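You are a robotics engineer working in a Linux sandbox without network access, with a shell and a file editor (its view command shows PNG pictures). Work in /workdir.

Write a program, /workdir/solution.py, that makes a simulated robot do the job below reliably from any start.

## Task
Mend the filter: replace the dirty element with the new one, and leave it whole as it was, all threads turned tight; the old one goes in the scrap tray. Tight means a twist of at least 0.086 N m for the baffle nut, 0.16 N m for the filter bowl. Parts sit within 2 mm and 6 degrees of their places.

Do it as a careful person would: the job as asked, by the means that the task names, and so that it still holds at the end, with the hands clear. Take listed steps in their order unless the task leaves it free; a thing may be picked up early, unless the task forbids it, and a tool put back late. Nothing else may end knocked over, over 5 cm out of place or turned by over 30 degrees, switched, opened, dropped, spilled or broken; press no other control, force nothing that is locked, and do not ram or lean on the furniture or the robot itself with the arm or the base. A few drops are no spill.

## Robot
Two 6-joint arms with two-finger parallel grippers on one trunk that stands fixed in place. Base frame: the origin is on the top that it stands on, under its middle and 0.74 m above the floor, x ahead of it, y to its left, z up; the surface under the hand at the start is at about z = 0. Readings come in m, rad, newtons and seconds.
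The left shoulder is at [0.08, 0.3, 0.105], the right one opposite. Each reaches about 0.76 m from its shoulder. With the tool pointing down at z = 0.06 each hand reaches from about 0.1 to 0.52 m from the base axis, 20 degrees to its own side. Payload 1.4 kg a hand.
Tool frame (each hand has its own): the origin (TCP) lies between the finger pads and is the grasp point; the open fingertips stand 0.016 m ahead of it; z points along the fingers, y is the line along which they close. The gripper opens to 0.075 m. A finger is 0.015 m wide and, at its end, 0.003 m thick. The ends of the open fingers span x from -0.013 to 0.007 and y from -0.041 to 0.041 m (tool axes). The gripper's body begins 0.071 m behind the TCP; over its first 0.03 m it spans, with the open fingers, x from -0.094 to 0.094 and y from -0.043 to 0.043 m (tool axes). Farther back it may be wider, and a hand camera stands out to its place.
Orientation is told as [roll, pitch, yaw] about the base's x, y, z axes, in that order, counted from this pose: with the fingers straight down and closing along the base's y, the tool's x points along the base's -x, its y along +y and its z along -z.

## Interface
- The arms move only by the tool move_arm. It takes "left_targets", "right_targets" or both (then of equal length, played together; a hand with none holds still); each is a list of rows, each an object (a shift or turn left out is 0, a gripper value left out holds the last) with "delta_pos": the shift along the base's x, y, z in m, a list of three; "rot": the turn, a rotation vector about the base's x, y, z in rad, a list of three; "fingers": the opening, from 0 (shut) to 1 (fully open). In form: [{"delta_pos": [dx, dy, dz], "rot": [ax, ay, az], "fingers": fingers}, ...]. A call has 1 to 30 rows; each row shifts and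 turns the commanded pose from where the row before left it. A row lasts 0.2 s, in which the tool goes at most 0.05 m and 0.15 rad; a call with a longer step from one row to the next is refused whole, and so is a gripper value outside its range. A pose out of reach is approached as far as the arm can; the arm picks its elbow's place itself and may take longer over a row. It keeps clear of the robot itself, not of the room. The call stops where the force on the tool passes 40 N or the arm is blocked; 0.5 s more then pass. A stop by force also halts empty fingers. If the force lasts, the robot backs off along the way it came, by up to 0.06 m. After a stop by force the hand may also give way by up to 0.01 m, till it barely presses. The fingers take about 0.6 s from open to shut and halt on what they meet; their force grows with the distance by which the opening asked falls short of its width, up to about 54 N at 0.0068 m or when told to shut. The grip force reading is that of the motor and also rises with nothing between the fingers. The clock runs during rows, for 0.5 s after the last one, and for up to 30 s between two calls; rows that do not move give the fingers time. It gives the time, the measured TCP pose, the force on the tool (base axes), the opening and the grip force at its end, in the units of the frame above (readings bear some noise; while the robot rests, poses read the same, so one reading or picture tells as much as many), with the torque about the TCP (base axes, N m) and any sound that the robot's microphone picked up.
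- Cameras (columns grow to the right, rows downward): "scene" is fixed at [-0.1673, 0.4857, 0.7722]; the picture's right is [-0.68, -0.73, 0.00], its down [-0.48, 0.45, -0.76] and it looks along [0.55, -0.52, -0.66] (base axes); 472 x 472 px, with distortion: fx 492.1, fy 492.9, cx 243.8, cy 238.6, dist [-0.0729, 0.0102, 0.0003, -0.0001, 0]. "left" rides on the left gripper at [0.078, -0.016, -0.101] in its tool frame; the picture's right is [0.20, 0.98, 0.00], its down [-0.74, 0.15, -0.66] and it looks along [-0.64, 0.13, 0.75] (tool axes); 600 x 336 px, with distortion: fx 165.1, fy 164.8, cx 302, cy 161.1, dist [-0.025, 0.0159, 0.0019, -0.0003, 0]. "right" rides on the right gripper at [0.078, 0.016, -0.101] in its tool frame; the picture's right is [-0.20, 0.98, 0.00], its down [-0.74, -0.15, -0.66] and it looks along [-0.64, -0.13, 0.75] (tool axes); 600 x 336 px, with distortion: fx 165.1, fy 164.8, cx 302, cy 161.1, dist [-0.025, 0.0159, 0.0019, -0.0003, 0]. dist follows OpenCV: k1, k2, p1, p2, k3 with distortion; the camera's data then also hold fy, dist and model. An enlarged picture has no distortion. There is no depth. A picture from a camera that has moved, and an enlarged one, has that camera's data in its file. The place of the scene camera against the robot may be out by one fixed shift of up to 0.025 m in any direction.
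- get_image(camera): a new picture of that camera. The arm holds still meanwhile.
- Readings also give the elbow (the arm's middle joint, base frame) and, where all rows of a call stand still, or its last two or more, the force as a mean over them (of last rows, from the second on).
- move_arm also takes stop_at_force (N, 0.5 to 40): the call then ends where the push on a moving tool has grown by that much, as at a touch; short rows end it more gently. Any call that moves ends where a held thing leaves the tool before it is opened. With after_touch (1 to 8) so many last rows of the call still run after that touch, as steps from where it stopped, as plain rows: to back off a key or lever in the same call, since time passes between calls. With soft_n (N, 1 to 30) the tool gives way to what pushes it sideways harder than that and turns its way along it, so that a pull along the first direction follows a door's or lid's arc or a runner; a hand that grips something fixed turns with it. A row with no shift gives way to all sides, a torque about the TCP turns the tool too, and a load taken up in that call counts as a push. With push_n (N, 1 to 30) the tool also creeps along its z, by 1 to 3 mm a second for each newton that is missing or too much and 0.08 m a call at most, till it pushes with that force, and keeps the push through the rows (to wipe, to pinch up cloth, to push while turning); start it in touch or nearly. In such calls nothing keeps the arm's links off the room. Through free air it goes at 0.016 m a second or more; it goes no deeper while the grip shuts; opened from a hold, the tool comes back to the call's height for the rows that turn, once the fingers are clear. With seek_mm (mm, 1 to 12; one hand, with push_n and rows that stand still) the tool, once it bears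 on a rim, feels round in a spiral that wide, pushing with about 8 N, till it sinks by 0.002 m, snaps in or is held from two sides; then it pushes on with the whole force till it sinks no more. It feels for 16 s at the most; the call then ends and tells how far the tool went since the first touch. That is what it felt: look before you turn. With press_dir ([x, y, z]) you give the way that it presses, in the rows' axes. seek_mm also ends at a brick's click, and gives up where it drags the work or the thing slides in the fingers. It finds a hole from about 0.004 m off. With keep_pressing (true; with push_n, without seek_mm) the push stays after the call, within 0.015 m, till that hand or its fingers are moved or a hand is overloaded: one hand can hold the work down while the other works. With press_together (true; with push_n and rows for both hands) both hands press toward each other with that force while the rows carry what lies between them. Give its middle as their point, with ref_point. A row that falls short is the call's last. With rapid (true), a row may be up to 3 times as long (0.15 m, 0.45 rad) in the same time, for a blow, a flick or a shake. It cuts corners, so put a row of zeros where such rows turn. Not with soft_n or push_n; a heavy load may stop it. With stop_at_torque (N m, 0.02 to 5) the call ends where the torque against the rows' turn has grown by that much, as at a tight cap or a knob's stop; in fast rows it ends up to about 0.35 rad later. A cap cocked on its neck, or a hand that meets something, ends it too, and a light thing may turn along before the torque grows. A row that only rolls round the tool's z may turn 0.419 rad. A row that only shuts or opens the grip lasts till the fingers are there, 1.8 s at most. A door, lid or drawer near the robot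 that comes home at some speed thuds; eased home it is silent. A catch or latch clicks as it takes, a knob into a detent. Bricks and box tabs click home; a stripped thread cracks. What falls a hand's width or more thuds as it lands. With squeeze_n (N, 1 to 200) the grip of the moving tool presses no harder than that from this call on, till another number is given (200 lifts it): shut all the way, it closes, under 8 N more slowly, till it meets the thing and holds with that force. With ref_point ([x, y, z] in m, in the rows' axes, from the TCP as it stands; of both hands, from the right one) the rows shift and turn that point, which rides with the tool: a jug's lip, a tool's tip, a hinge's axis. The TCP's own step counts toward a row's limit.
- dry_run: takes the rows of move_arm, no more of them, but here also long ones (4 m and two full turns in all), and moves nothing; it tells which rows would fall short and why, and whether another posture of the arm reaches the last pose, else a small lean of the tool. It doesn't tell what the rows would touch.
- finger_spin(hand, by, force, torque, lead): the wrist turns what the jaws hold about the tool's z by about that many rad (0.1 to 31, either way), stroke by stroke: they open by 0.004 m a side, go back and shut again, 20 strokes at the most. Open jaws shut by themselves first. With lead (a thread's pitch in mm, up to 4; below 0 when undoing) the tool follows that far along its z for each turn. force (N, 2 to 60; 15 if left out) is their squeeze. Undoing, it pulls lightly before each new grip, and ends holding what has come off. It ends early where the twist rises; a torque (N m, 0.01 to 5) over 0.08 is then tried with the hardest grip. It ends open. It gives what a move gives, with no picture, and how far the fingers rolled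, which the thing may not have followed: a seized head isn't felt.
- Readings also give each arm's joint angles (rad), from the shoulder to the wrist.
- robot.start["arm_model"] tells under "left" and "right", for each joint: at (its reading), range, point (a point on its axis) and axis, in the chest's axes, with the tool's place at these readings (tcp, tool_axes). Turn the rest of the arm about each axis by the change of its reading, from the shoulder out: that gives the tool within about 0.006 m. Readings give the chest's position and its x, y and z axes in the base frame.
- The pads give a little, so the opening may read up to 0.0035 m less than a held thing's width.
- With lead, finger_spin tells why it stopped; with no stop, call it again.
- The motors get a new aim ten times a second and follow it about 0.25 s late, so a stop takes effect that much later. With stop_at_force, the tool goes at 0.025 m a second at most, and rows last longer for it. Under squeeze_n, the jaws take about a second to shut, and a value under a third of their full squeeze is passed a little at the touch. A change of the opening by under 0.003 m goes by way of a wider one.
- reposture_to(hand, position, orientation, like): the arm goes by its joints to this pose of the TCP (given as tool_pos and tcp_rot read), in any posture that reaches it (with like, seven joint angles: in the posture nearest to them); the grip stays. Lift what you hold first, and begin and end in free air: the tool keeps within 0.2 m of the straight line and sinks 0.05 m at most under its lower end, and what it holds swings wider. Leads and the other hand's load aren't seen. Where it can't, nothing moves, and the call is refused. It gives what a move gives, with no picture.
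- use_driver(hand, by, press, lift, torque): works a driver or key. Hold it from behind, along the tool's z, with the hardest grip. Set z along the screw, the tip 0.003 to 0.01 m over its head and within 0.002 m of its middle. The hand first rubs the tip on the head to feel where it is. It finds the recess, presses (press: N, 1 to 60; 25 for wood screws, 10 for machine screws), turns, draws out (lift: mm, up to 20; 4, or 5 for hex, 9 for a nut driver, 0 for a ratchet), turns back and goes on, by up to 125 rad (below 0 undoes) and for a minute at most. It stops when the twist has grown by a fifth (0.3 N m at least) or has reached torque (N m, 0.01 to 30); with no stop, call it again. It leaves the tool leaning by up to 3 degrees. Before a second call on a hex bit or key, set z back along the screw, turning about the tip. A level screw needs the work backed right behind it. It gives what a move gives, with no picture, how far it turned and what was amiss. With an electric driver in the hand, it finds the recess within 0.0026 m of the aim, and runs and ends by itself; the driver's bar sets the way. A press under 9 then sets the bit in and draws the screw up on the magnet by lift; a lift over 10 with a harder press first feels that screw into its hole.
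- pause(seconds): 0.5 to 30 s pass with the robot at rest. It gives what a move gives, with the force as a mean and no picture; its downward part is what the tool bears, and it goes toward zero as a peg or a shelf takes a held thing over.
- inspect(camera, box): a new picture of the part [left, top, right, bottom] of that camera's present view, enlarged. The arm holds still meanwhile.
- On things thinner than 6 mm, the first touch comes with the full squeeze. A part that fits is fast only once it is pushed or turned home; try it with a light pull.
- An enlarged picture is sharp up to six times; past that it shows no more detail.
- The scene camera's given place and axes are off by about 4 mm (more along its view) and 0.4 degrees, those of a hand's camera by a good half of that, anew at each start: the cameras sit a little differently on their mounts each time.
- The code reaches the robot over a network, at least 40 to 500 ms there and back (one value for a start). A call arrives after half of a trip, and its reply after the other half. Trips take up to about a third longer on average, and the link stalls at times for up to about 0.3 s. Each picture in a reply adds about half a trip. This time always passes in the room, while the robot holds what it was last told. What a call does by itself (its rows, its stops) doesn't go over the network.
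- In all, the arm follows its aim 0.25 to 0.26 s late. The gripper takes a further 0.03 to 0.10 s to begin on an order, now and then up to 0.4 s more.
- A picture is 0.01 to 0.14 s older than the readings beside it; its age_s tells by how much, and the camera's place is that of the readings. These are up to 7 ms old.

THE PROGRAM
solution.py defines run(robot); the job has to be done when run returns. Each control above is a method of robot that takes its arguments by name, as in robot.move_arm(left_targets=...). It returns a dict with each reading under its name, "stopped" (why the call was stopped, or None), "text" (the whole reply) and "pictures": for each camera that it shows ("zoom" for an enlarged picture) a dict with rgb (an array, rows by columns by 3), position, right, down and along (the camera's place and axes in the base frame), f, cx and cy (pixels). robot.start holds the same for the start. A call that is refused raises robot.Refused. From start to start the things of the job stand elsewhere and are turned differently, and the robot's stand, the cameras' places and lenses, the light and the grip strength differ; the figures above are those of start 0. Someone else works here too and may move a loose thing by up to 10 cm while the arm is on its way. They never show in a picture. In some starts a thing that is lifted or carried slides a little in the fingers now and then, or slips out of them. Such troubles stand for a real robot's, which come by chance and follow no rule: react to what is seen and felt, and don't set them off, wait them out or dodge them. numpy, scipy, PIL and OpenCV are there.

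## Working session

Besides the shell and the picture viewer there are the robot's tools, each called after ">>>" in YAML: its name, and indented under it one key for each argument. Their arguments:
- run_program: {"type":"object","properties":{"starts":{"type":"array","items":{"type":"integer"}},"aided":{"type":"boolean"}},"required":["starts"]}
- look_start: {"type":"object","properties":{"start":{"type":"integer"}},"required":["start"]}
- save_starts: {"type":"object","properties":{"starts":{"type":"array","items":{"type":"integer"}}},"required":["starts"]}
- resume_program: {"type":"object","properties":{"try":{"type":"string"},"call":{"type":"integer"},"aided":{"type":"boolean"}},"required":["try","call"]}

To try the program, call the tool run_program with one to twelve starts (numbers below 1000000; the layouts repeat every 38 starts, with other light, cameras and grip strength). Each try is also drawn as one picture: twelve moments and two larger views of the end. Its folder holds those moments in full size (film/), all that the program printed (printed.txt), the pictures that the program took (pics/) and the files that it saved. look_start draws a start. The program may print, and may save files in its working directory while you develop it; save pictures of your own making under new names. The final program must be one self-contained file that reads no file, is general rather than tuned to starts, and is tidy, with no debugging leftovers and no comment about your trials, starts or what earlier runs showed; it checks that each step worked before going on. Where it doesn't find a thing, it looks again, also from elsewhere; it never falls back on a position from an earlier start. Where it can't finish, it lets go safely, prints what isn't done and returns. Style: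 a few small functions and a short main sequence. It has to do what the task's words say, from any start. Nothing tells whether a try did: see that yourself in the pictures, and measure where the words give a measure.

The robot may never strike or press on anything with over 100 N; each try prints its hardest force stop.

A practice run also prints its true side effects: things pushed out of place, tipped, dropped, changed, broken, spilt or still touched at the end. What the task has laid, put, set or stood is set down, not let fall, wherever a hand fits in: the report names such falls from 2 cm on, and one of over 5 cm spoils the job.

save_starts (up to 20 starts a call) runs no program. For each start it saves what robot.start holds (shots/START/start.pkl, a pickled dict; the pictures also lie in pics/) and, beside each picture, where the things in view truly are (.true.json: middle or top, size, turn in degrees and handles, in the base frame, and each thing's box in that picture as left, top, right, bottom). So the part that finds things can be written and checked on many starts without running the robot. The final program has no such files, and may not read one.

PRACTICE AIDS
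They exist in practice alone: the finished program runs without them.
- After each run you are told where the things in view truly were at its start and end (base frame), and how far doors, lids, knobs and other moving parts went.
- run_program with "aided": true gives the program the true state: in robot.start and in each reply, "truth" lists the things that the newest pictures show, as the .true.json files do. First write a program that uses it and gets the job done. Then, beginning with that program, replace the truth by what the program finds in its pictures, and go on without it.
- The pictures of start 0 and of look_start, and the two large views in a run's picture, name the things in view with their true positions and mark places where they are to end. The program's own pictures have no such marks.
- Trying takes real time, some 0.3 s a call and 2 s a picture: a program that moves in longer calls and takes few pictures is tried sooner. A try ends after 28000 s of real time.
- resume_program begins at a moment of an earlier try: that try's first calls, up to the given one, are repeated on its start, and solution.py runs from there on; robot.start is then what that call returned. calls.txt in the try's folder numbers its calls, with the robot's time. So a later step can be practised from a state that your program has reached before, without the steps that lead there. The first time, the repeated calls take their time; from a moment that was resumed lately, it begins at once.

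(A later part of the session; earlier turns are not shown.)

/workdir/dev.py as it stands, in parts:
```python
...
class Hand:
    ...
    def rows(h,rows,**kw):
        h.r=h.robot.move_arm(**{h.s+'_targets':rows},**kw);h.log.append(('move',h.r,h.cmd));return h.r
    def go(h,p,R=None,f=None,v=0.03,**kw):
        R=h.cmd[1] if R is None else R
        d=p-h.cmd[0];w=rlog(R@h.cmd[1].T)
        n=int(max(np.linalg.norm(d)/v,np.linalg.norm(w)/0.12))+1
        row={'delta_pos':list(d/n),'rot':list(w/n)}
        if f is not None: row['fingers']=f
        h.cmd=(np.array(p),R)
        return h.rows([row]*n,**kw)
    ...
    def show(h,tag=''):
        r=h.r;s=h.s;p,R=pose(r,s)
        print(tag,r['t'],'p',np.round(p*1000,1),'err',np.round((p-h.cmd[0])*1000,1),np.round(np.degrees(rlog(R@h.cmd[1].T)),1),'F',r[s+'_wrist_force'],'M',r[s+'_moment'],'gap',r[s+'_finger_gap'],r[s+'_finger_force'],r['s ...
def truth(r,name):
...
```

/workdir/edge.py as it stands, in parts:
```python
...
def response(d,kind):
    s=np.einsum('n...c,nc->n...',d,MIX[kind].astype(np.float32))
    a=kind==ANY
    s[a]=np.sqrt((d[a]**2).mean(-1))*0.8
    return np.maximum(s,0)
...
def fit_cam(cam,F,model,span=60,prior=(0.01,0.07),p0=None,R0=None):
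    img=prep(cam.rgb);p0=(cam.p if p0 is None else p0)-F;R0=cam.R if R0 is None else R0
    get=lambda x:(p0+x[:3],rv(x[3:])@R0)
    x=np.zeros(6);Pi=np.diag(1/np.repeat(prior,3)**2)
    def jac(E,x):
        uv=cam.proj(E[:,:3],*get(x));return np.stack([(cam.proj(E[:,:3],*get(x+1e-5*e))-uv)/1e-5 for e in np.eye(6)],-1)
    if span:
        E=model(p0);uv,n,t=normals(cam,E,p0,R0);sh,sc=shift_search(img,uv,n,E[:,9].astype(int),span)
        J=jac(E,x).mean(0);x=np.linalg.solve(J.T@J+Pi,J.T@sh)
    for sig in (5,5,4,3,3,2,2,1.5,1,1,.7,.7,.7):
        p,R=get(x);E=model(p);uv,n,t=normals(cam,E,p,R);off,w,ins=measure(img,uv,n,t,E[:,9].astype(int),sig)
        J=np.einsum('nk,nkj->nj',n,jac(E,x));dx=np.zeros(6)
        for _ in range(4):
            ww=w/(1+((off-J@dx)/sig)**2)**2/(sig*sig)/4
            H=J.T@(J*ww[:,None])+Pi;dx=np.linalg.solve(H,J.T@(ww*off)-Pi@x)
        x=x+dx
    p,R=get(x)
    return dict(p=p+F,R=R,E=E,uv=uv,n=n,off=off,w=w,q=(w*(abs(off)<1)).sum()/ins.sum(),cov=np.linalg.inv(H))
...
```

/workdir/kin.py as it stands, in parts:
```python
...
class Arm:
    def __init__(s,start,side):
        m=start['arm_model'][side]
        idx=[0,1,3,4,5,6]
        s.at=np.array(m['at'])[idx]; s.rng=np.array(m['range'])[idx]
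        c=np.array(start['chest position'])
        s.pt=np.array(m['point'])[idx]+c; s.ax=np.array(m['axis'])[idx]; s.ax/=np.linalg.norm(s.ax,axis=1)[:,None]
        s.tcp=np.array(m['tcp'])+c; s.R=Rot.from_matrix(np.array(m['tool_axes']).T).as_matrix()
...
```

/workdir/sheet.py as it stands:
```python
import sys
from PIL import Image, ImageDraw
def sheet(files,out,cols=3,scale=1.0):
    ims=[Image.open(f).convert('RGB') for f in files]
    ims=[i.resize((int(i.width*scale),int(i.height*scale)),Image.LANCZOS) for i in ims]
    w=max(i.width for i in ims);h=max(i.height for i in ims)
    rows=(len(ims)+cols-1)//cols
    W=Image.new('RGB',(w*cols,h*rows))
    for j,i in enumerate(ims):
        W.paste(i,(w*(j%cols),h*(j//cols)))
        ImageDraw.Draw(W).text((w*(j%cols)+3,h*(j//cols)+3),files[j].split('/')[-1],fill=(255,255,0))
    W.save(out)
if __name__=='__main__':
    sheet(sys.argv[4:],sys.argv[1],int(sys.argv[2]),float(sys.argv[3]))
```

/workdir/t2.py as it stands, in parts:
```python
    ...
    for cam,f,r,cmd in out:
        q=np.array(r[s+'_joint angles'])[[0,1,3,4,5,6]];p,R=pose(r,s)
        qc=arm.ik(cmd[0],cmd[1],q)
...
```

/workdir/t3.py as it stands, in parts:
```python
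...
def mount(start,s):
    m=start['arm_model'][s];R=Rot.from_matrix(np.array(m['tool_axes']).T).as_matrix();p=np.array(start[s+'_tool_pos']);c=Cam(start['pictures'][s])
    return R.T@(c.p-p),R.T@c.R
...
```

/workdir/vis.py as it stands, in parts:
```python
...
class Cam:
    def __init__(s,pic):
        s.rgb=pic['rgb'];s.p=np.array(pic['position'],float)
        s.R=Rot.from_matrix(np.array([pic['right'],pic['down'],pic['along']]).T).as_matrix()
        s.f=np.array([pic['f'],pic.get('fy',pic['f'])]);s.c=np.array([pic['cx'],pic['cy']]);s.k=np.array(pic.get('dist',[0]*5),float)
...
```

```bash
cd /workdir; cat > core.py <<'E'
import cv2
import numpy as np
from scipy.spatial.transform import Rotation

X, Y, Z = np.eye(3)
DOWN = np.diag([-1.0, 1.0, -1.0])


def unit(v):
    return v / (np.linalg.norm(v, axis=-1, keepdims=True) + 1e-12)


def turn(v):
    return Rotation.from_rotvec(v).as_matrix()


def frame(p=(0, 0, 0), R=np.eye(3)):
    p, R = np.asarray(p, float), np.asarray(R)
    T = np.zeros(np.broadcast_shapes(p.shape[:-1], R.shape[:-2]) + (4, 4))
    T[..., :3, :3], T[..., :3, 3], T[..., 3, 3] = R, p, 1
    return T


def inv(T):
    return np.linalg.inv(T)


def nudge(x):
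    return frame(x[..., :3], turn(x[..., 3:]))


def step(A, B):
    """Shift and turn from pose A to pose B, in the axes that both are given in."""
    R = B[..., :3, :3] @ np.swapaxes(A[..., :3, :3], -1, -2)
    return np.concatenate([B[..., :3, 3] - A[..., :3, 3], Rotation.from_matrix(R).as_rotvec()], -1)


def offset(A, B):
    return step(np.eye(4), inv(A) @ B)


def carry(T, P):
    return P @ T[:3, :3].T + T[:3, 3]


def shifted(T, d):
    return frame(d) @ T


def hand_pose(p, yaw, tilt=0.0):
    return frame(p, turn(yaw * Z) @ turn(-tilt * Y) @ DOWN)


ANY, BRIGHT, DARK, RED, BLUE, BRASS = range(6)
MIX = np.float32([[0, 0, 0], [.33, .33, .33], [-.33, -.33, -.33], [.5, -.3, -.2], [-.6, 0, .6], [.4, .2, -.6]])


class View:
    def __init__(self, picture):
        self.rgb = picture["rgb"]
        axes = np.array([picture["right"], picture["down"], picture["along"]]).T
        self.T = frame(picture["position"], Rotation.from_matrix(axes).as_matrix())
        self.f = np.array([picture["f"], picture.get("fy", picture["f"])])
        self.c = np.array([picture["cx"], picture["cy"]])
        self.k = picture.get("dist", (0, 0))
        self.size = np.array(self.rgb.shape[1::-1])
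        self.log = np.log(cv2.GaussianBlur(self.rgb.astype(np.float32), (0, 0), 0.8) + 25)

    def bend(self, x):
        r = np.minimum((x * x).sum(-1, keepdims=True), 6)
        return 1 + self.k[0] * r + self.k[1] * r * r

    def pixel(self, P, T=np.eye(4)):
        d = carry(inv(self.T) @ T, P)
        x = d[..., :2] / np.maximum(d[..., 2:], 1e-3)
        return self.c + self.f * x * self.bend(x)

    def ray(self, uv):
        x = seen = (np.asarray(uv, float) - self.c) / self.f
        for _ in range(6):
            x = seen / self.bend(x)
        return unit(np.concatenate([x, np.ones_like(x[..., :1])], -1) @ self.T[:3, :3].T)

    def on_plane(self, uv, z):
        d = self.ray(uv)
        return self.T[:3, 3] + d * (z - self.T[2, 3]) / np.minimum(d[..., 2:], -1e-3)

    def holds(self, uv, margin=2):
        return ((uv >= margin) & (uv <= self.size - 1 - margin)).all(-1)

    def eye(self, T):
        return carry(inv(T), self.T[:3, 3])


def line(a, b, out, kind, gap=0.002):
    a, b = np.array(a, float), np.array(b, float)
    n = max(2, int(np.linalg.norm(b - a) / gap))
    s = (np.arange(n)[:, None] + 0.5) / n
    return np.hstack([a + s * (b - a), np.tile(np.r_[unit(b - a), out, kind], (n, 1))])


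def circle(r, z, kind, sign=1):
    a = np.linspace(0, 2 * np.pi, int(np.clip(r / 0.0004, 16, 56)), endpoint=False)[:, None]
    d = np.cos(a) * X + np.sin(a) * Y
    return np.hstack([r * d + z * Z, np.cross(Z, d), sign * d, np.full_like(a, kind)])


def facing(edges, eye):
    return ((eye - edges[:, :3]) * edges[:, 6:9]).sum(1) > 0


def rim(r, z, end, eye, kind):
    """The half of a cylinder's upper (end 1) or lower (end -1) rim that lies on its outline."""
    edges = circle(r, z, kind)
    if (eye[2] - z) * end > 0:
        return edges[~facing(edges, eye)]
    edges = edges[facing(edges, eye)]
    edges[:, 6:9] = end * Z
    return edges


def flanks(r, low, high, eye, kind):
    e = unit(eye * [1, 1, 0])
    k = min(r / np.hypot(*eye[:2]), 1)
    sides = [k * e + s * np.sqrt(1 - k * k) * np.cross(Z, e) for s in (1, -1)]
    return np.vstack([line(r * d + low * Z, r * d + high * Z, d, kind, 0.0015) for d in sides])


def cylinder(r, low, high, eye, kind):
    return np.vstack([flanks(r, low, high, eye, kind), rim(r, low, -1, eye, kind), rim(r, high, 1, eye, kind)])


def placed(edges, T):
    R = T[:3, :3].T
    return np.hstack([carry(T, edges[:, :3]), edges[:, 3:6] @ R, edges[:, 6:9] @ R, edges[:, 9:]])


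def behind_cylinder(P, eye, r, low, high, T=np.eye(4)):
    P, eye = carry(inv(T), P), carry(inv(T), eye)
    d = eye - P
    a, b = (d[:, :2] ** 2).sum(1), (P * d)[:, :2].sum(1)
    root = np.sqrt(np.maximum(b * b - a * ((P[:, :2] ** 2).sum(1) - r * r), 0))
    ends = (np.array([[low], [high]]) - P[:, 2]) / d[:, 2]
    return np.maximum(np.maximum((-b - root) / a, ends.min(0)), 0.004) < np.minimum((root - b) / a, ends.max(0))


def behind_box(P, eye, low, high):
    a, b = (np.array(low) - P) / (eye - P), (np.array(high) - P) / (eye - P)
    return np.maximum(np.minimum(a, b).max(1), 0.004) < np.maximum(a, b).min(1)


def head_edges(eye):
    edges = []
    plugs = [frame(0.0245 * Z, turn(s * np.pi / 2 * X)) for s in (1, -1)]
    for s in (1, -1):
        for out, along, a, b in ((s * X, Y, 0.035, 0.0475), (s * Y, X, 0.0495, 0.033)):
            if not a < eye @ out < a + 0.02:
                kind = BRIGHT if eye @ out > a else ANY
                edges.append(line(a * out - b * along + 0.004 * Z, a * out + b * along + 0.004 * Z, out, kind, 0.003))
    for T in plugs:
        edges.append(placed(cylinder(0.008, 0.0355, 0.0395, carry(inv(T), eye), BLUE), T))
    if eye[0] < -0.05:
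        corners = [[-0.028, y, z] for y, z in ((-.022, .014), (.022, .014), (.022, .036), (-.022, .036))]
        edges += [line(corners[i], corners[i - 3], out, BRIGHT) for i, out in enumerate((-Z, Y, Z, -Y))]
    edges = np.vstack(edges)
    hidden = behind_box(edges[:, :3], eye, [-0.0275, -0.0275, 0], [0.0275, 0.0275, 0.044])
    for T in plugs:
        hidden |= behind_cylinder(edges[:, :3], eye, 0.0095, 0.028, 0.035, T)
        hidden |= behind_cylinder(edges[:, :3], eye, 0.0077, 0.028, 0.039, T)
    return edges[~hidden]


def guard_edges(eye):
    inner = circle(0.023, 0.06, RED, -1)
    return np.vstack([cylinder(0.026, 0, 0.06, eye, RED), inner[~facing(inner, eye)]])


def drain_edges(eye):
    return np.vstack([rim(0.003, 0.084, 1, eye, BRASS), flanks(0.005, 0.073, 0.078, eye, BRASS)])


def whole_edges(eye):
    head = head_edges(eye)
    top = frame(0.044 * Z)
    head = head[~behind_cylinder(head[:, :3], eye, 0.027, 0.044, 0.115)]
    return np.vstack([head, placed(guard_edges(eye - 0.044 * Z), top), placed(drain_edges(eye - 0.044 * Z), top)])


def finger_edges(gap):
    edges = []
    for s in (1, -1):
        a, b, c, d = [[0.007, s * (gap / 2 + y), z] for y, z in ((0.0003, .0157), (.0029, .0157), (.0087, -.013), (.018, -.0335))]
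        edges += [line(a, b, Z, DARK, 0.0003), line(b, c, s * Y, DARK, 0.001), line(c, d, s * Y, DARK, 0.001)]
    return np.vstack(edges)


def drawn(view, edges, T):
    uv = view.pixel(edges[:, :3], T)
    along = unit(view.pixel(edges[:, :3] + 1e-4 * edges[:, 3:6], T) - uv)
    out = along[:, ::-1] * [1, -1]
    out *= np.sign(((view.pixel(edges[:, :3] + 1e-4 * edges[:, 6:9], T) - uv) * out).sum(1))[:, None]
    return uv, along, out


def contrast(drop, kind):
    signed = np.einsum("n...c,nc->n...", drop, MIX[kind])
    signed[kind == ANY] = 0.8 * np.sqrt((drop[kind == ANY] ** 2).mean(-1))
    return np.maximum(signed, 0)


def nearest_edges(view, uv, along, out, kind, spread):
    s = np.arange(-1, 1.001, 1 / (2 * round(max(3 * spread, 3) + 2))) * round(max(3 * spread, 3) + 2)
    colour = 0
    for side in (-1.5, 0, 1.5):
        at = np.float32(uv[:, None] + out[:, None] * s[:, None] + side * along[:, None])
        colour = colour + cv2.remap(view.log, at, None, cv2.INTER_LINEAR, borderMode=cv2.BORDER_REPLICATE) / 3
    g = contrast(colour[:, :-4] - colour[:, 4:], kind)
    a, b, c, s = g[:, :-2], g[:, 1:-1], g[:, 2:], s[3:-3]
    merit = ((b >= a) & (b > c)) * b / (b + 0.08) * np.exp(-0.5 * (s / (spread + 0.7)) ** 2)
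    best = np.arange(len(uv)), merit.argmax(1)
    a, b, c = a[best], b[best], c[best]
    miss = s[best[1]] + 0.5 * np.clip(0.5 * (a - c) / np.minimum(a - 2 * b + c, -1e-6), -0.5, 0.5)
    return miss, (merit[best] > 0) * view.holds(uv) * b * b / (b * b + 0.05 ** 2)


def best_shift(view, edges, T, span, coarse=3):
    uv, _, out = drawn(view, edges, T)
    small = cv2.resize(view.log, None, fx=1 / coarse, fy=1 / coarse, interpolation=cv2.INTER_AREA)
    m = int(span / coarse)
    du, dv = [np.pad(cv2.Sobel(small, cv2.CV_32F, *d, scale=-0.25), [(2 * m, 2 * m)] * 2 + [(0, 0)]) for d in ((1, 0), (0, 1))]
    cells = np.round((uv + 0.5) / coarse - 0.5).astype(int) + m
    inside = ((cells >= 0) & (cells < np.array(du.shape[1::-1]) - 2 * m)).all(1)
    votes = np.zeros((2 * m + 1, 2 * m + 1), np.float32)
    for (u, v), n, kind in zip(cells[inside], np.float32(out[inside]), edges[inside, 9:].astype(int)):
        window = np.s_[v:v + 2 * m + 1, u:u + 2 * m + 1]
        g = contrast((du[window] * n[0] + dv[window] * n[1])[None], kind)[0]
        votes += g / (g + 0.1)
    v, u = np.unravel_index(cv2.GaussianBlur(votes, (0, 0), 0.8).argmax(), votes.shape)
    return np.array([u - m, v - m]) * coarse


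class Fit:
    """The pose near a guess at which a model's edges lie on those of the picture."""

    def __init__(self, view, model, guess, doubt, span=0, spread=5, hidden=None):
        doubt = np.asarray(doubt, float)
        prior = np.linalg.inv(np.diag(doubt ** 2) if doubt.ndim == 1 else doubt)
        x = np.zeros(6)

        def linearise():
            T = guess @ nudge(x)
            edges = model(view.eye(T))
            if hidden:
                edges = edges[~hidden(carry(T, edges[:, :3]), view)]
            uv = np.array([view.pixel(edges[:, :3], U) for U in guess @ nudge(x + 1e-5 * np.eye(7, 6))])
            return T, edges, np.moveaxis(uv[:6] - uv[6], 0, -1) / 1e-5

        if span:
            T, edges, J = linearise()
            J = J.mean(0)
            x = np.linalg.solve(J.T @ J + prior, J.T @ best_shift(view, edges, T, span))
        for s in np.r_[np.geomspace(spread, 0.7, 10), 0.7, 0.7]:
            T, edges, J = linearise()
            uv, along, out = drawn(view, edges, T)
            miss, weight = nearest_edges(view, uv, along, out, edges[:, 9].astype(int), s)
            J, dx = np.einsum("nk,nkj->nj", out, J), np.zeros(6)
            for _ in range(4):
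                w = weight / (1 + ((miss - J @ dx) / s) ** 2) ** 2 / (2 * s) ** 2
                self.information = J.T @ (J * w[:, None])
                dx = np.linalg.solve(self.information + prior, J.T @ (w * miss) - prior @ x)
            x = x + dx
        self.T, self.x = guess @ nudge(x), x
        self.cov = np.linalg.inv(self.information + prior)
        self.score = (weight * (abs(miss) < 1)).sum() / max(view.holds(uv).sum(), 0.6 * len(uv))
        self.uv, self.miss, self.weight, self.edges = uv, miss, weight, edges


class Arm:
    JOINTS = [0, 1, 3, 4, 5, 6]
    FRICTION = np.array([5, 9.5, 10, 7, 6.5, 7]) / 1000

    def __init__(self, robot, side):
        self.robot, self.side, self.reply = robot, side, robot.start
        model, chest = robot.start["arm_model"][side], np.array(robot.start["chest position"])
        self.home, self.range, self.points, self.axes = (np.array(model[k])[self.JOINTS] for k in ("at", "range", "point", "axis"))
        self.points, self.axes = self.points + chest, unit(self.axes)
        self.tool = frame(model["tcp"] + chest, Rotation.from_matrix(np.array(model["tool_axes"]).T).as_matrix())
        self.lens = View(robot.start["pictures"][side])
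        self.mount = inv(self.tool) @ self.lens.T
        self.true_mount = self.mount.copy()
        self.errors = np.zeros(18)
        self.doubt = np.diag(np.r_[[0.03, 0.04, 0.04, 0.04, 0.04, 0.06], [0.04] * 3, [0.003] * 3, [0.008] * 3, 0.03, 0.03, 0.2] ** 2)
        self.q, self.drag = self.home.copy(), np.zeros(6)

    def chain(self, q):
        T, points, axes = np.eye(4), [], []
        for i in range(6):
            points.append(np.broadcast_to(T[..., :3, :3] @ self.points[i] + T[..., :3, 3], q.shape[:-1] + (3,)))
            axes.append(np.broadcast_to(T[..., :3, :3] @ self.axes[i], q.shape[:-1] + (3,)))
            R = turn((q[..., i] - self.home[i])[..., None] * self.axes[i])
            T = T @ frame(self.points[i] - R @ self.points[i], R)
        return T @ self.tool, np.stack(points, -2), np.stack(axes, -2)

    def read_pose(self, q):
        return self.chain(q)[0]

    def true_pose(self, q, errors=None):
        e = self.errors if errors is None else errors
        T, points, axes = self.chain(q)
        weight = T @ [-0.044, 0, -0.13, 1]
        lever = np.cross(axes, weight[..., None, :3] - points)[..., 1:4, 2]
        sag = e[..., 6:9] * lever
        sag = np.concatenate([0 * sag[..., :1], sag, 0 * sag[..., :2]], -1)
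        return self.read_pose(q + e[..., :6] + sag) @ nudge(e[..., 9:15])

    def joints(self, T, q=None, pose=None):
        q = np.broadcast_to(self.q if q is None else q, T.shape[:-2] + (6,))
        for _ in range(25):
            now, points, axes = self.chain(q)
            miss = step((pose or self.true_pose)(q), T)
            if abs(miss).max() < 2e-5:
                break
            J = np.concatenate([np.cross(axes, now[..., None, :3, 3] - points), axes], -1)
            dq = np.linalg.solve(J @ np.swapaxes(J, -1, -2) + 1e-4 * np.eye(6), J @ miss[..., None])[..., 0]
            q = q + dq / np.maximum(1, abs(dq).max(-1, keepdims=True) / 0.5)
        return np.where(abs(miss).max(-1, keepdims=True) < 1e-3, q, np.nan)

    def slack(self, q):
        return np.nan_to_num(np.minimum(q - self.range[:, 0], self.range[:, 1] - q).min(-1), nan=-9)

    def take(self, reply):
        self.reply = reply
        R = Rotation.from_euler("xyz", self.reading("tcp_rot")).as_matrix() @ DOWN
        self.q = self.joints(frame(self.reading("tool_pos"), R), np.array(self.reading("joint angles"))[self.JOINTS], self.read_pose)
        return reply

    def reading(self, name):
        return self.reply[f"{self.side}_{name}"]

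    @property
    def pose(self):
        return self.true_pose(self.q)

    def send(self, rows, **options):
        return self.take(self.robot.move_arm(**{self.side + "_targets": rows}, **options))

    def follow(self, path, fingers=None, **options):
        """Run through joint positions, one a row, leading each joint by its friction."""
        for first in range(0, len(path), 30):
            aims, last = [self.q + self.FRICTION * self.drag], self.q
            for q in path[first:first + 30]:
                self.drag = np.clip(self.drag + (q - last) / 0.003, -1, 1)
                aims.append(q + self.FRICTION * self.drag)
                last = q
            poses = self.read_pose(np.array(aims))
            rows = [{"delta_pos": d[:3].tolist(), "rot": d[3:].tolist()} for d in step(poses[:-1], poses[1:])]
            if fingers is not None:
                rows[0]["fingers"] = fingers
            if self.send(rows, **options)["stopped"]:
                self.drag = np.zeros(6)
                return False
        return True

    def straight(self, T, pace=0.02, **options):
        now = self.pose
        d = step(now, T)
        n = int(max(np.linalg.norm(d[:3]) / pace, np.linalg.norm(d[3:]) / 0.1)) + 1
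        s = np.arange(1, n + 1)[:, None] / n
        path = self.joints(frame(now[:3, 3] + s * d[:3], turn(s * d[3:]) @ now[:3, :3]))
        if self.slack(path).min() < -0.01:
            raise Exception("unreachable %s" % path)
        return self.follow(path, **options)

    def swing(self, q, **options):
        s = np.linspace(0, 1, 21)[:, None]
        poses = self.read_pose(self.q + s * (q - self.q))
        d = step(poses[:-1], poses[1:])
        n = int(20 * max(np.linalg.norm(d[:, :3], axis=1).max() / 0.033, np.linalg.norm(d[:, 3:], axis=1).max() / 0.115)) + 1
        return self.follow(self.q + np.arange(1, n + 1)[:, None] / n * (q - self.q), **options)

    def settle(self, T, within=0.001, tries=4, **options):
        for _ in range(tries):
            if not self.straight(T, **options):
                return False
            d = step(self.pose, T)
            if np.linalg.norm(d[:3]) < within and np.linalg.norm(d[3:]) < 0.015:
                break
        return True

    def fingers(self, gap, rows=1, **options):
        return self.send([{"fingers": float(np.clip(gap / 0.075, 0, 1))}] * rows, **options)

    def look(self, at=None, radius=None):
        """A picture from the hand, whole or enlarged about a point, with the camera's corrected place."""
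        if at is None:
            picture = self.robot.get_image(camera=self.side)["pictures"][self.side]
        else:
            self.lens.T = self.pose @ self.true_mount
            half = np.clip(radius * self.lens.f[0] / carry(inv(self.lens.T), at)[2], 28, self.lens.size[1] / 2)
            half = np.array([half * self.lens.size[0] / self.lens.size[1], half])
            middle = np.clip(self.lens.pixel(at), half, self.lens.size - half)
            box = np.round(np.r_[middle - half, middle + half]).astype(int).tolist()
            picture = self.robot.inspect(camera=self.side, box=box)["pictures"]["zoom"]
        view = View(picture)
        view.q = self.q
        view.T = self.pose @ self.true_mount
        return view

    def find_mount(self):
        view = self.look(carry(self.pose, np.zeros(3)), 0.04)
        fit = Fit(view, lambda eye: finger_edges(self.reading("finger_gap")), self.pose, [0.003] * 3 + [1e-4] * 3, span=30)
        if fit.score > 0.5:
            self.true_mount = inv(fit.T) @ view.T
        return view, fit

    def head(self, errors=None):
        e = self.errors if errors is None else errors
        return frame(e[..., 15:] * [1, 1, 0], turn(e[..., 17:] * Z))

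    def calibrate(self, view, model, span=0, hidden=None, least=0.5):
        """Fit the filter in a picture and correct the arm's errors and the filter's place by it."""
        def seen(errors):
            return inv(self.true_pose(view.q, errors) @ self.true_mount) @ self.head(errors)

        def slopes(errors):
            return offset(seen(errors), seen(errors + 1e-5 * np.eye(18))).T / 1e-5

        doubt = self.doubt + np.diag(np.r_[[0.002] * 6, [0] * 3, [0.0003] * 3, [0] * 6] ** 2)
        H = slopes(self.errors)
        fit = Fit(view, model, self.head(), H @ doubt @ H.T + np.diag([0.001] * 3 + [0.005] * 3) ** 2, span, hidden=hidden)
        if fit.score > least:
            measured, errors = inv(view.T) @ fit.T, self.errors
            noise = fit.cov + np.diag([0.0002] * 3 + [0.004] * 3) ** 2
            for _ in range(3):
                H = slopes(errors)
                gain = doubt @ H.T @ np.linalg.inv(H @ doubt @ H.T + noise)
                errors = self.errors + gain @ (offset(seen(errors), measured) + H @ (errors - self.errors))
            self.errors, self.doubt = errors, doubt - gain @ H @ doubt
            view.T = self.true_pose(view.q) @ self.true_mount
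        return fit
E
cat > dbg.py <<'E'
from core import *
import pickle
np.set_printoptions(linewidth=220,suppress=True)
def truth(r,name):
    t=[t for t in r['truth'] if t['name']==name and 'centre' in t]
    return t[0] if t else None
def tr(r,name):
    t=truth(r,name); return t and (name,t['centre'],t['yaw'],t['tilt'])
def show(a,tag=''):
    T=a.pose;r=a.reply
    print(tag,'t',r['t'],'p',np.round((T[:3,3]-a.head()[:3,3])*1000,1),'z',np.round(np.degrees(T[:2,2]),1),'yaw',round(np.degrees(np.arctan2(-T[0,1],T[1,1])),1),'F',a.reading('wrist_force'),'M',a.reading('moment'),'gap',a.reading('finger_gap'),a.reading('finger_force'),r['stopped'] or '',*[l for l in r['text'].split('\n') if not l.startswith(('left','right','chest','t:')) and l!=r['stopped']])
def overlay(view,fits,k=2):
    im=cv2.resize(view.rgb,None,fx=k,fy=k,interpolation=cv2.INTER_CUBIC)
    for f in fits:
        for u,o,w in zip(f.uv,f.miss,f.weight):
            if abs(u).max()<5000: cv2.circle(im,tuple(np.round((u+.5)*k-.5).astype(int).tolist()),1,(0,255,0) if w>.4 and abs(o)<1 else (255,0,255),-1)
    return im
def save(name,im): cv2.imwrite(name,im[...,::-1])
def state(a): return dict(errors=a.errors,doubt=a.doubt,true_mount=a.true_mount,drag=a.drag)
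class Fake:
    def __init__(s,start): s.start=start
E
cat > t4.py <<'E'
from dbg import *
import time
for s in ('left','right'):
    o=[]
    for i in range(38):
        a=Arm(Fake(pickle.load(open(f'shots/{i}/start.pkl','rb'))),s)
        f=Fit(a.lens,lambda e:finger_edges(0.075),a.pose,[.003]*3+[1e-4]*3,span=9,spread=2);o.append(np.r_[f.x[:3]*1000,f.score])
    print(s,np.mean(o,0).round(2),np.std(o,0).round(2),np.min(o,0).round(2))
for st in (2,10,15,0):
    start,s,F,log=pickle.load(open(f'runs/007_start{st}/log.pkl','rb'))
    a=Arm(Fake(start),s);a.errors[15:17]=F[:2];t0=time.time();o=[]
    for i,e in enumerate([e for e in log if e[0]=='pic']):
        a.take(e[2]);v=View(e[1]);v.q=a.q;v.T=a.pose@a.true_mount;T0=a.head()
        f=a.calibrate(v,whole_edges,span=60 if i<2 else 0)
        o.append(np.r_[(carry(f.T,0.07*Z)-carry(T0,0.07*Z))*1000,np.degrees(f.x[3:]),f.score])
    o=np.array(o);print(st,time.time()-t0,'rms',np.sqrt((o[6:]**2).mean(0)).round(2),'min',o[:,6].min().round(2),'F',((a.errors[15:17]-F[:2])*1000).round(1),np.degrees(a.errors[17]).round(1),np.degrees(a.errors[:6]).round(1),a.errors[6:9].round(3));print(o[:4].round(1))
E
python3 t4.py
```

```text
left [-1.81 -0.17 -0.19  0.94] [1.8  1.68 1.68 0.06] [-5.37 -3.21 -5.5   0.76]
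right [-1.72 -0.46 -0.77  0.94] [1.85 1.51 1.79 0.05] [-5.11 -4.08 -5.23  0.77]
2 2.244523525238037 rms [1.11 1.   0.7  0.13 0.21 0.17 0.69] min 0.61 F [15.5  4.7] -0.4 [-0.1 -1.   0.5 -3.4 -1.   6.2] [-0.017  0.014 -0.027]
[[  5.9 -17.4  -1.3  -4.5   0.9   4.8   0.7]
 [  0.6   7.6  -0.3   0.5   0.8   0.4   0.7]
 [  0.3  -0.3  -0.2   0.    0.1   0.    0.6]
 [ -1.5   0.3   1.   -0.2   0.    0.1   0.7]]
10 2.164004325866699 rms [1.   1.15 0.62 0.15 0.17 0.14 0.69] min 0.62 F [8.3 9. ] 0.5 [-0.1 -1.3  0.6 -2.1  1.1 -1.7] [-0.038 -0.01   0.004]
[[-3.2  8.4  0.  -0.1  3.   1.4  0.7]
 [ 2.3  3.1 -1.7  0.4  0.   0.1  0.7]
 [-0.4 -0.8 -0.2  0.1 -0.  -0.1  0.7]
 [-0.6 -0.5  0.6 -0.  -0.1  0.   0.7]]
15 2.234565496444702 rms [0.63 0.73 0.76 0.16 0.25 0.12 0.63] min 0.4 F [-3.6 -1.1] -0.5 [-0.2 -1.3  0.7  0.3  1.1  3.1] [-0.039  0.019 -0.038]
[[ 4.2  0.9  0.2  0.1 -0.2  3.1  0.7]
 [ 1.9  6.3 -1.7  0.7  0.4  0.2  0.7]
 [ 0.4 -0.5 -0.2  0.1  0.2 -0.2  0.6]
 [-0.6 -0.   1.1 -0.2  0.   0.1  0.6]]
0 2.2088871002197266 rms [0.93 1.39 0.7  0.17 0.2  0.15 0.71] min 0.55 F [-5.3  6.4] 1.2 [-0.4 -1.3  1.   1.5  1.   1.1] [-0.024 -0.006 -0.077]
[[  1.5 -11.9   1.3  -1.8  -0.4  -0.9   0.7]
 [ -0.    3.   -0.8   0.3   0.2   0.2   0.7]
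 [ -1.2  -0.9   0.3   0.2  -0.1  -0.1   0.7]
 [ -2.3  -1.4   0.7  -0.1  -0.4   0.    0.7]]
```

```bash
cd /workdir; python3 - <<'E'
s=open('core.py').read()
s=s.replace("[[0.007, s * (gap / 2 + y), z] for y, z in ((0.0003, .0157), (.0029, .0157), (.0087, -.013), (.018, -.0335))]","[[0.0052, s * (gap / 2 + y), z] for y, z in ((0.0003, .0152), (.0029, .0152), (.0087, -.0135), (.018, -.034))]")
open('core.py','w').write(s)
E
cat >> dbg.py <<'E'
class Count:
    def __init__(s,robot,n=0): s._r=robot;s.n=n;s.start=robot.start;s.Refused=robot.Refused
    def __getattr__(s,k):
        f=getattr(s._r,k)
        def g(**kw):
            s.n+=1;return f(**kw)
        return g
def checkpoint(name,a,*more):
    r=a.robot;a.robot=None;pickle.dump((a,r.n,more),open(f'/workdir/ck/{name}.pkl','wb'));a.robot=r;print('CHECKPOINT',name,r.n)
def restore(name,robot):
    a,n,more=pickle.load(open(f'/workdir/ck/{name}.pkl','rb'));a.robot=Count(robot,n);return (a,*more)
def begin(robot):
    robot=Count(robot)
    F=np.array(truth(robot.start,'filter bowl')['centre'])*[1,1,0]
    a=Arm(robot,'left' if F[1]>0 else 'right');a.errors[15:17]=F[:2]
    az=np.arctan2(F[1]-a.points[0][1],F[0]-0.06);u=np.array([np.cos(az),np.sin(az),0])
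    a.straight(hand_pose(a.pose[:3,3]*[1,1,0]+[-0.03,0,0.2],a.q[0]*(1 if a.side=='right' else -1),0.35))
    for i,(dz,dr,yaw,tilt) in enumerate([(.2,-.04,0,.3),(.18,-.02,.9,.15),(.18,-.02,-.9,.15),(.17,-.05,0,.55),(.16,-.02,0,.1)]):
        a.swing(a.joints(hand_pose(a.head()[:3,3]+dz*Z+dr*u,az+yaw,tilt)))
        if i==0: v,f=a.find_mount();print('mount',f.score,f.x[:3]*1000)
        f=a.calibrate(a.look(a.head()[:3,3]+.045*Z,.085),whole_edges,span=60);print(i,round(f.score,2),np.round(f.x[:3]*1000,1),np.degrees(f.x[3:]).round(1))
    return a,az,u
E
mkdir -p ck; cat > solution.py <<'E'
import sys; sys.path.insert(0,'/workdir')
from dbg import *
def run(robot):
    a,az,u=begin(robot);t=np.cross(Z,u)
    F=lambda:a.head()[:3,3]
    tilt=0.3
    a.settle(hand_pose(F()+.13*Z+0.003*u*0,az,tilt))
    f=a.calibrate(a.look(F()+.045*Z,.075),whole_edges);print(f.score,f.x[:3]*1000)
    a.settle(hand_pose(F()+.088*Z-0.003*u,az,tilt));show(a,'at guard')
    a.fingers(0,squeeze_n=20);show(a,'grip')
    a.look(F()+.06*Z,.08)
    a.straight(shifted(a.pose,0.05*Z),pace=0.008);show(a,'lift');print(tr(a.reply,'bowl guard'))
    a.straight(shifted(a.pose,0.05*Z),pace=0.01);show(a,'lift');a.look(F()+.09*Z,.11);print(tr(a.reply,'bowl guard'))
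    P=F()+0.13*t+0.04*u
    a.straight(hand_pose(P+.185*Z,az,tilt));a.straight(hand_pose(P+.06*Z,az,tilt));show(a,'over')
    a.straight(hand_pose(P+.036*Z,az,tilt),pace=0.003,stop_at_force=5);show(a,'down');print(tr(a.reply,'bowl guard'))
    a.fingers(0.075);a.straight(hand_pose(P+.16*Z,az,tilt));print(tr(a.reply,'bowl guard'))
    a.straight(hand_pose(F()+.16*Z-0.003*u,az,0));a.look(F()+.05*Z,.07)
    a.settle(hand_pose(F()+.09*Z-0.003*u,az,0));show(a,'at bowl');a.look(F()+.06*Z,.07)
    checkpoint('bowl31',a,az,u)
    for i in range(2):
        a.take(a.robot.finger_spin(hand=a.side,by=-12,force=20,lead=-2));show(a,'spin');print(a.reply['text'][-400:]);a.look(F()+.06*Z,.07);print(tr(a.reply,'filter bowl'))
E
```

```text
(no output)
```

>>> run_program:
  starts: [31]
  aided: true

```text
start 31: the program ran to its end; ended at 190 s after 37 calls; force stops 0; side effects: none; picture: runs/009_start31/film.png
truly, at the start (base frame, m): new element middle [0.244, -0.233, 0.014], turned -7.0 degrees; baffle nut middle [0.318, -0.275, 0.091], turned -90.0 degrees; filter bowl middle [0.318, -0.275, 0.086], turned -90.0 degrees; bowl guard middle [0.318, -0.275, 0.074], turned -90.0 degrees; dirty element middle [0.318, -0.275, 0.068], turned -90.0 degrees; scrap tray top [0.282, -0.392, 0.004], turned 56.0 degrees; air filter leaflet middle [0.502, -0.246, 0.133], turned -78.0 degrees; buzzer middle [0.368, 0.16, 0.014], turned 90.0 degrees; signal tower leaflet middle [0.587, 0.285, 0.133], turned -90.0 degrees; red lens middle [0.248, 0.18, 0.029], turned 90.0 degrees; scrap tray middle [0.282, -0.392, 0.015], turned -124.0 degrees; green lens middle [0.278, 0.095, 0.029], turned 90.0 degrees
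truly, at the end (base frame, m): new element middle [0.244, -0.233, 0.014], turned -7.0 degrees; baffle nut middle [0.318, -0.275, 0.091], turned -90.0 degrees; filter bowl middle [0.318, -0.275, 0.087], turned 12.0 degrees; bowl guard middle [0.349, -0.144, 0.03], turned -90.0 degrees; dirty element middle [0.318, -0.275, 0.068], turned -90.0 degrees; scrap tray top [0.282, -0.392, 0.004], turned 56.0 degrees; scrap tray middle [0.282, -0.392, 0.015], turned -124.0 degrees; buzzer middle [0.368, 0.16, 0.014], turned 90.0 degrees; signal tower leaflet middle [0.587, 0.285, 0.133], turned -90.0 degrees; air filter leaflet middle [0.502, -0.246, 0.133], turned -78.0 degrees; red lens middle [0.248, 0.18, 0.029], turned 90.0 degrees; green lens middle [0.278, 0.095, 0.029], turned 90.0 degrees
.5 1.5 0.6] [0.  0.  0.2]
4 0.76 [-1.2 -0.9 -0.5] [-0.2 -0.1  0. ]
0.70156005859375 [ 0.30422654 -0.69610306  0.32768504]
at guard t 24.1 p [-2.8 -0.5 87.4] z [16.9  1.5] yaw 5.7 F [2.5, -0.6, 1.7] M [0.04, 0.08, -0.03] gap 0.075 0.1 
grip t 26.4 p [-3.1  0.5 87.5] z [17.   1.9] yaw 5.9 F [2.8, -0.4, 2.1] M [0.09, 0.24, -0.08] gap 0.0512 18.5 
lift t 29.2 p [ -3.    0.7 135.3] z [17.   1.5] yaw 6.0 F [-1.1, -0.5, -2.6] M [0.04, -0.02, 0.03] gap 0.0512 17.9  heard: pop
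('bowl guard', [0.318, -0.275, 0.122], -90.0, 0)
lift t 31.3 p [ -3.7   0.5 186. ] z [16.9  1.4] yaw 6.0 F [-3.6, -0.9, -3.9] M [0.06, -0.05, -0.02] gap 0.0512 18.8 
('bowl guard', [0.317, -0.275, 0.173], -90.0, 1)
over t 36.7 p [ 27.  133.9  62.1] z [16.9  1.5] yaw 5.1 F [0.1, -0.7, 1.6] M [-0.01, 0.06, -0.01] gap 0.0512 18.7 
down t 39.4 p [ 26.4 133.3  44.4] z [16.8  1.6] yaw 5.8 F [-1.1, -0.1, 0.6] M [0.02, 0.03, 0.02] gap 0.0512 18.5 stopped in row 9 (right hand): the force on the tool changed by as much as was asked; the commanded pose now lies on the row's line, as far along as the tool got
('bowl guard', [0.349, -0.144, 0.03], -90.0, 1)
('bowl guard', [0.349, -0.144, 0.03], -90.0, 0)
at bowl t 49.6 p [-3.1  0.1 89.7] z [-0.  -0.1] yaw 5.4 F [3.8, 0.0, 0.9] M [0.02, 0.02, 0.09] gap 0.075 0.0 
CHECKPOINT bowl31 33
spin t 126.8 p [ -0.2   0.8 106.4] z [0.6 0.7] yaw 133.6 F [0.0, -0.8, -0.9] M [0.02, -0.01, 0.01] gap 0.075 0.1  fingers rolled: -1.798 strokes: 5
right_wrist_force: [0.0, -0.8, -0.9]
right_mean force: [-0.23, -0.15, -0.28]
right_moment: [0.02, -0.01, 0.01]
right_finger_gap: 0.075
right_finger_force: 0.1
right_joint angles: [0.255, -0.138, 0.0, 2.033, 1.251, 1.587, -2.056]
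right_elbow: [0.044, -0.304, 0.3669]
chest position: [-0.0, -0.0, 0.1051]
chest axes: [[1.0, 0.0, 0.0], [0.0, 1.0, 0.0], [0.0, 0.0, 1.0]]
fingers rolled: -1.798
strokes: 5
('filter bowl', [0.318, -0.275, 0.087], 12.0, 0)
spin t 189.4 p [ -2.3   4.7 116.6] z [-0.6 -1.4] yaw 135.6 F [1.5, 1.2, 1.1] M [0.0, 0.02, -0.01] gap 0.075 0.0  fingers rolled: -0.052 strokes: 3
.346]
right_wrist_force: [1.5, 1.2, 1.1]
right_mean force: [1.69, 0.52, 0.55]
right_moment: [0.0, 0.02, -0.01]
right_finger_gap: 0.075
right_finger_force: 0.0
right_joint angles: [0.288, -0.122, 0.0, 1.983, 1.318, 1.614, -2.058]
right_elbow: [0.048, -0.303, 0.3669]
chest position: [-0.0, -0.0, 0.1051]
chest axes: [[1.0, 0.0, 0.0], [0.0, 1.0, 0.0], [0.0, 0.0, 1.0]]
fingers rolled: -0.052
strokes: 3
('filter bowl', [0.318, -0.275, 0.087], 12.0, 0)
```

```bash
cd /workdir; d=$(ls -d runs/* | tail -1); cat $d/printed.txt | cut -c1-330 | grep -v '^right\|^left\|^chest'; python3 sheet.py pics/s.png 3 1 $(ls $d/pics/*zoom.png | tail -6)
```

```text
mount 0.8175778793076337 [-2.53636524 -0.85980933  3.22365272]
0 0.73 [ 1.7 -4.3 -1.7] [-0.7  0.5 -1.8]
1 0.75 [-3.9  0.3 -0. ] [-0.3  0.5  0.1]
2 0.67 [-1.5 -0.2  0.4] [-0.  -0.3 -0. ]
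3 0.7 [0.5 1.5 0.6] [0.  0.  0.2]
4 0.76 [-1.2 -0.9 -0.5] [-0.2 -0.1  0. ]
0.70156005859375 [ 0.30422654 -0.69610306  0.32768504]
at guard t 24.1 p [-2.8 -0.5 87.4] z [16.9  1.5] yaw 5.7 F [2.5, -0.6, 1.7] M [0.04, 0.08, -0.03] gap 0.075 0.1 
grip t 26.4 p [-3.1  0.5 87.5] z [17.   1.9] yaw 5.9 F [2.8, -0.4, 2.1] M [0.09, 0.24, -0.08] gap 0.0512 18.5 
lift t 29.2 p [ -3.    0.7 135.3] z [17.   1.5] yaw 6.0 F [-1.1, -0.5, -2.6] M [0.04, -0.02, 0.03] gap 0.0512 17.9  heard: pop
('bowl guard', [0.318, -0.275, 0.122], -90.0, 0)
lift t 31.3 p [ -3.7   0.5 186. ] z [16.9  1.4] yaw 6.0 F [-3.6, -0.9, -3.9] M [0.06, -0.05, -0.02] gap 0.0512 18.8 
('bowl guard', [0.317, -0.275, 0.173], -90.0, 1)
over t 36.7 p [ 27.  133.9  62.1] z [16.9  1.5] yaw 5.1 F [0.1, -0.7, 1.6] M [-0.01, 0.06, -0.01] gap 0.0512 18.7 
down t 39.4 p [ 26.4 133.3  44.4] z [16.8  1.6] yaw 5.8 F [-1.1, -0.1, 0.6] M [0.02, 0.03, 0.02] gap 0.0512 18.5 stopped in row 9 (right hand): the force on the tool changed by as much as was asked; the commanded pose now lies on the row's line, as far along as the tool got
('bowl guard', [0.349, -0.144, 0.03], -90.0, 1)
('bowl guard', [0.349, -0.144, 0.03], -90.0, 0)
at bowl t 49.6 p [-3.1  0.1 89.7] z [-0.  -0.1] yaw 5.4 F [3.8, 0.0, 0.9] M [0.02, 0.02, 0.09] gap 0.075 0.0 
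CHECKPOINT bowl31 33
spin t 126.8 p [ -0.2   0.8 106.4] z [0.6 0.7] yaw 133.6 F [0.0, -0.8, -0.9] M [0.02, -0.01, 0.01] gap 0.075 0.1  fingers rolled: -1.798 strokes: 5
fingers rolled: -1.798
strokes: 5
('filter bowl', [0.318, -0.275, 0.087], 12.0, 0)
spin t 189.4 p [ -2.3   4.7 116.6] z [-0.6 -1.4] yaw 135.6 F [1.5, 1.2, 1.1] M [0.0, 0.02, -0.01] gap 0.075 0.0  fingers rolled: -0.052 strokes: 3
.346]
fingers rolled: -0.052
strokes: 3
('filter bowl', [0.318, -0.275, 0.087], 12.0, 0)
```

View /workdir/pics/s.png

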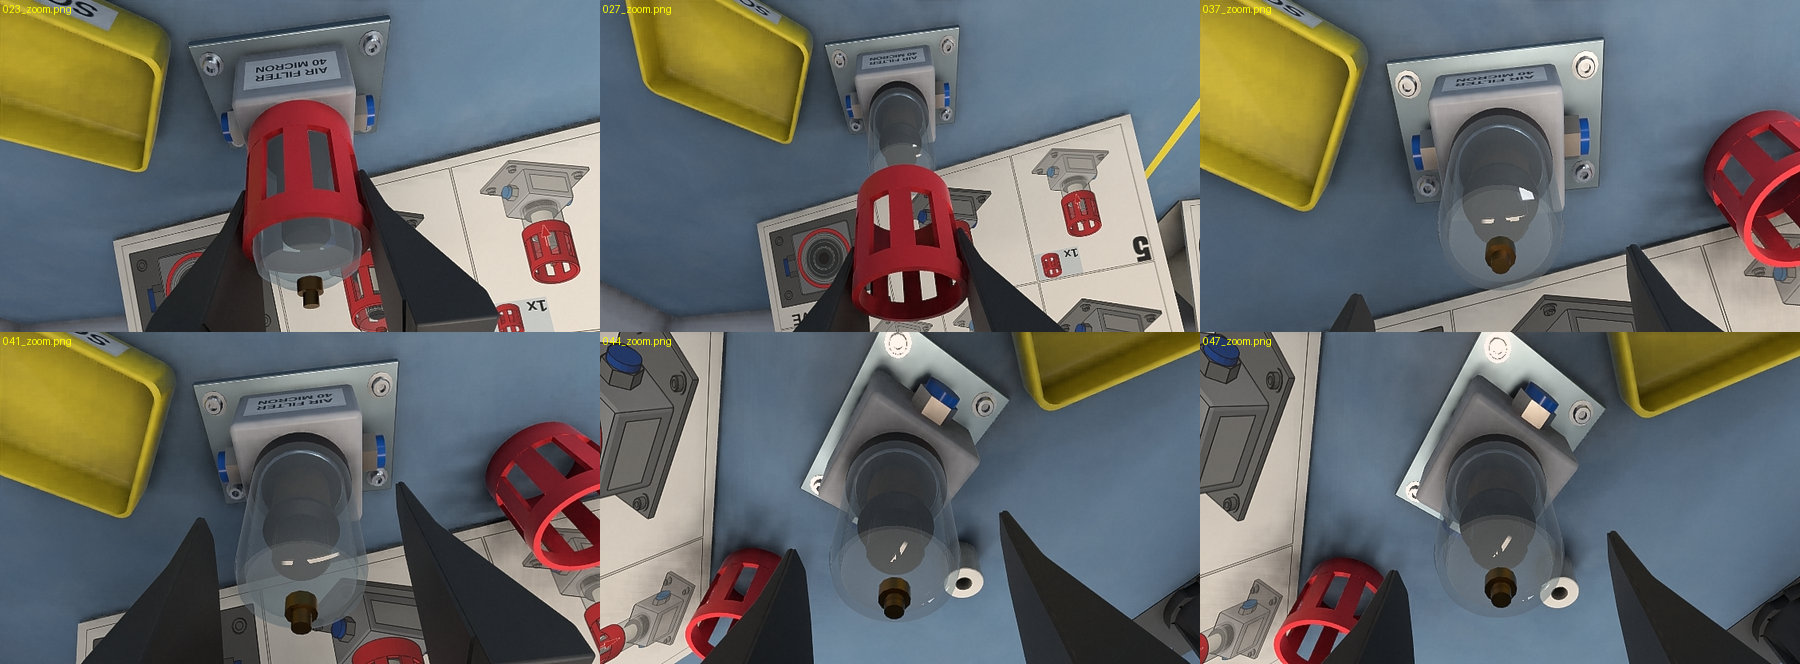

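```bash
cd /workdir; cat >> dbg.py <<'E'
def arc(a,axis_pt,T0,angle,rise=0,per=0.135):
    n=int(abs(angle)/per)+1;s=np.arange(1,n+1)[:,None]/n
    Ts=frame(axis_pt+s*rise*Z)@frame((0,0,0),turn(s*angle*Z))@frame(-axis_pt)@T0
    q=a.q;out=[]
    for T in Ts: q=a.joints(T,q);out.append(q)
    out=np.array(out);assert a.slack(out).min()>-0.01,a.slack(out)
    return out
E
cat > solution.py <<'E'
import sys; sys.path.insert(0,'/workdir')
from dbg import *
def run(robot):
    a,az,u=restore('bowl31',robot)
    F=a.head()[:3,3]
    def at(yaw,z): return frame(F,turn((az+yaw)*Z))@hand_pose([-0.003,0,z],0)
    z=0.085
    a.follow(arc(a,F,at(0,z),-1.6));show(a,'back')
    for i in range(4):
        a.fingers(0,squeeze_n=25);show(a,'grip')
        T=at(-1.6,a.pose[2,3])
        if i==0:
            for k in range(3):
                a.follow(arc(a,F,at(-1.6+k*.05,a.pose[2,3]),0.05));show(a,' t');print(tr(a.reply,'filter bowl'))
        a.follow(arc(a,F,at(-1.6+.15*(i==0),a.pose[2,3]),3.2-.15*(i==0),0.0015));show(a,'turned');a.look(F+.06*Z,.06);print(tr(a.reply,'filter bowl'))
        z0=a.pose[2,3]
        a.straight(shifted(a.pose,0.012*Z),pace=0.004,stop_at_force=5);show(a,'pull');print(tr(a.reply,'filter bowl'))
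        if not a.reply['stopped']: break
        a.fingers(0.062)
        a.follow(arc(a,F,at(1.6,z),-3.2));show(a,'back')
    a.look(F+.06*Z,.06)
    checkpoint('bowloff31',a,az,u)
E
```

```text
(no output)
```

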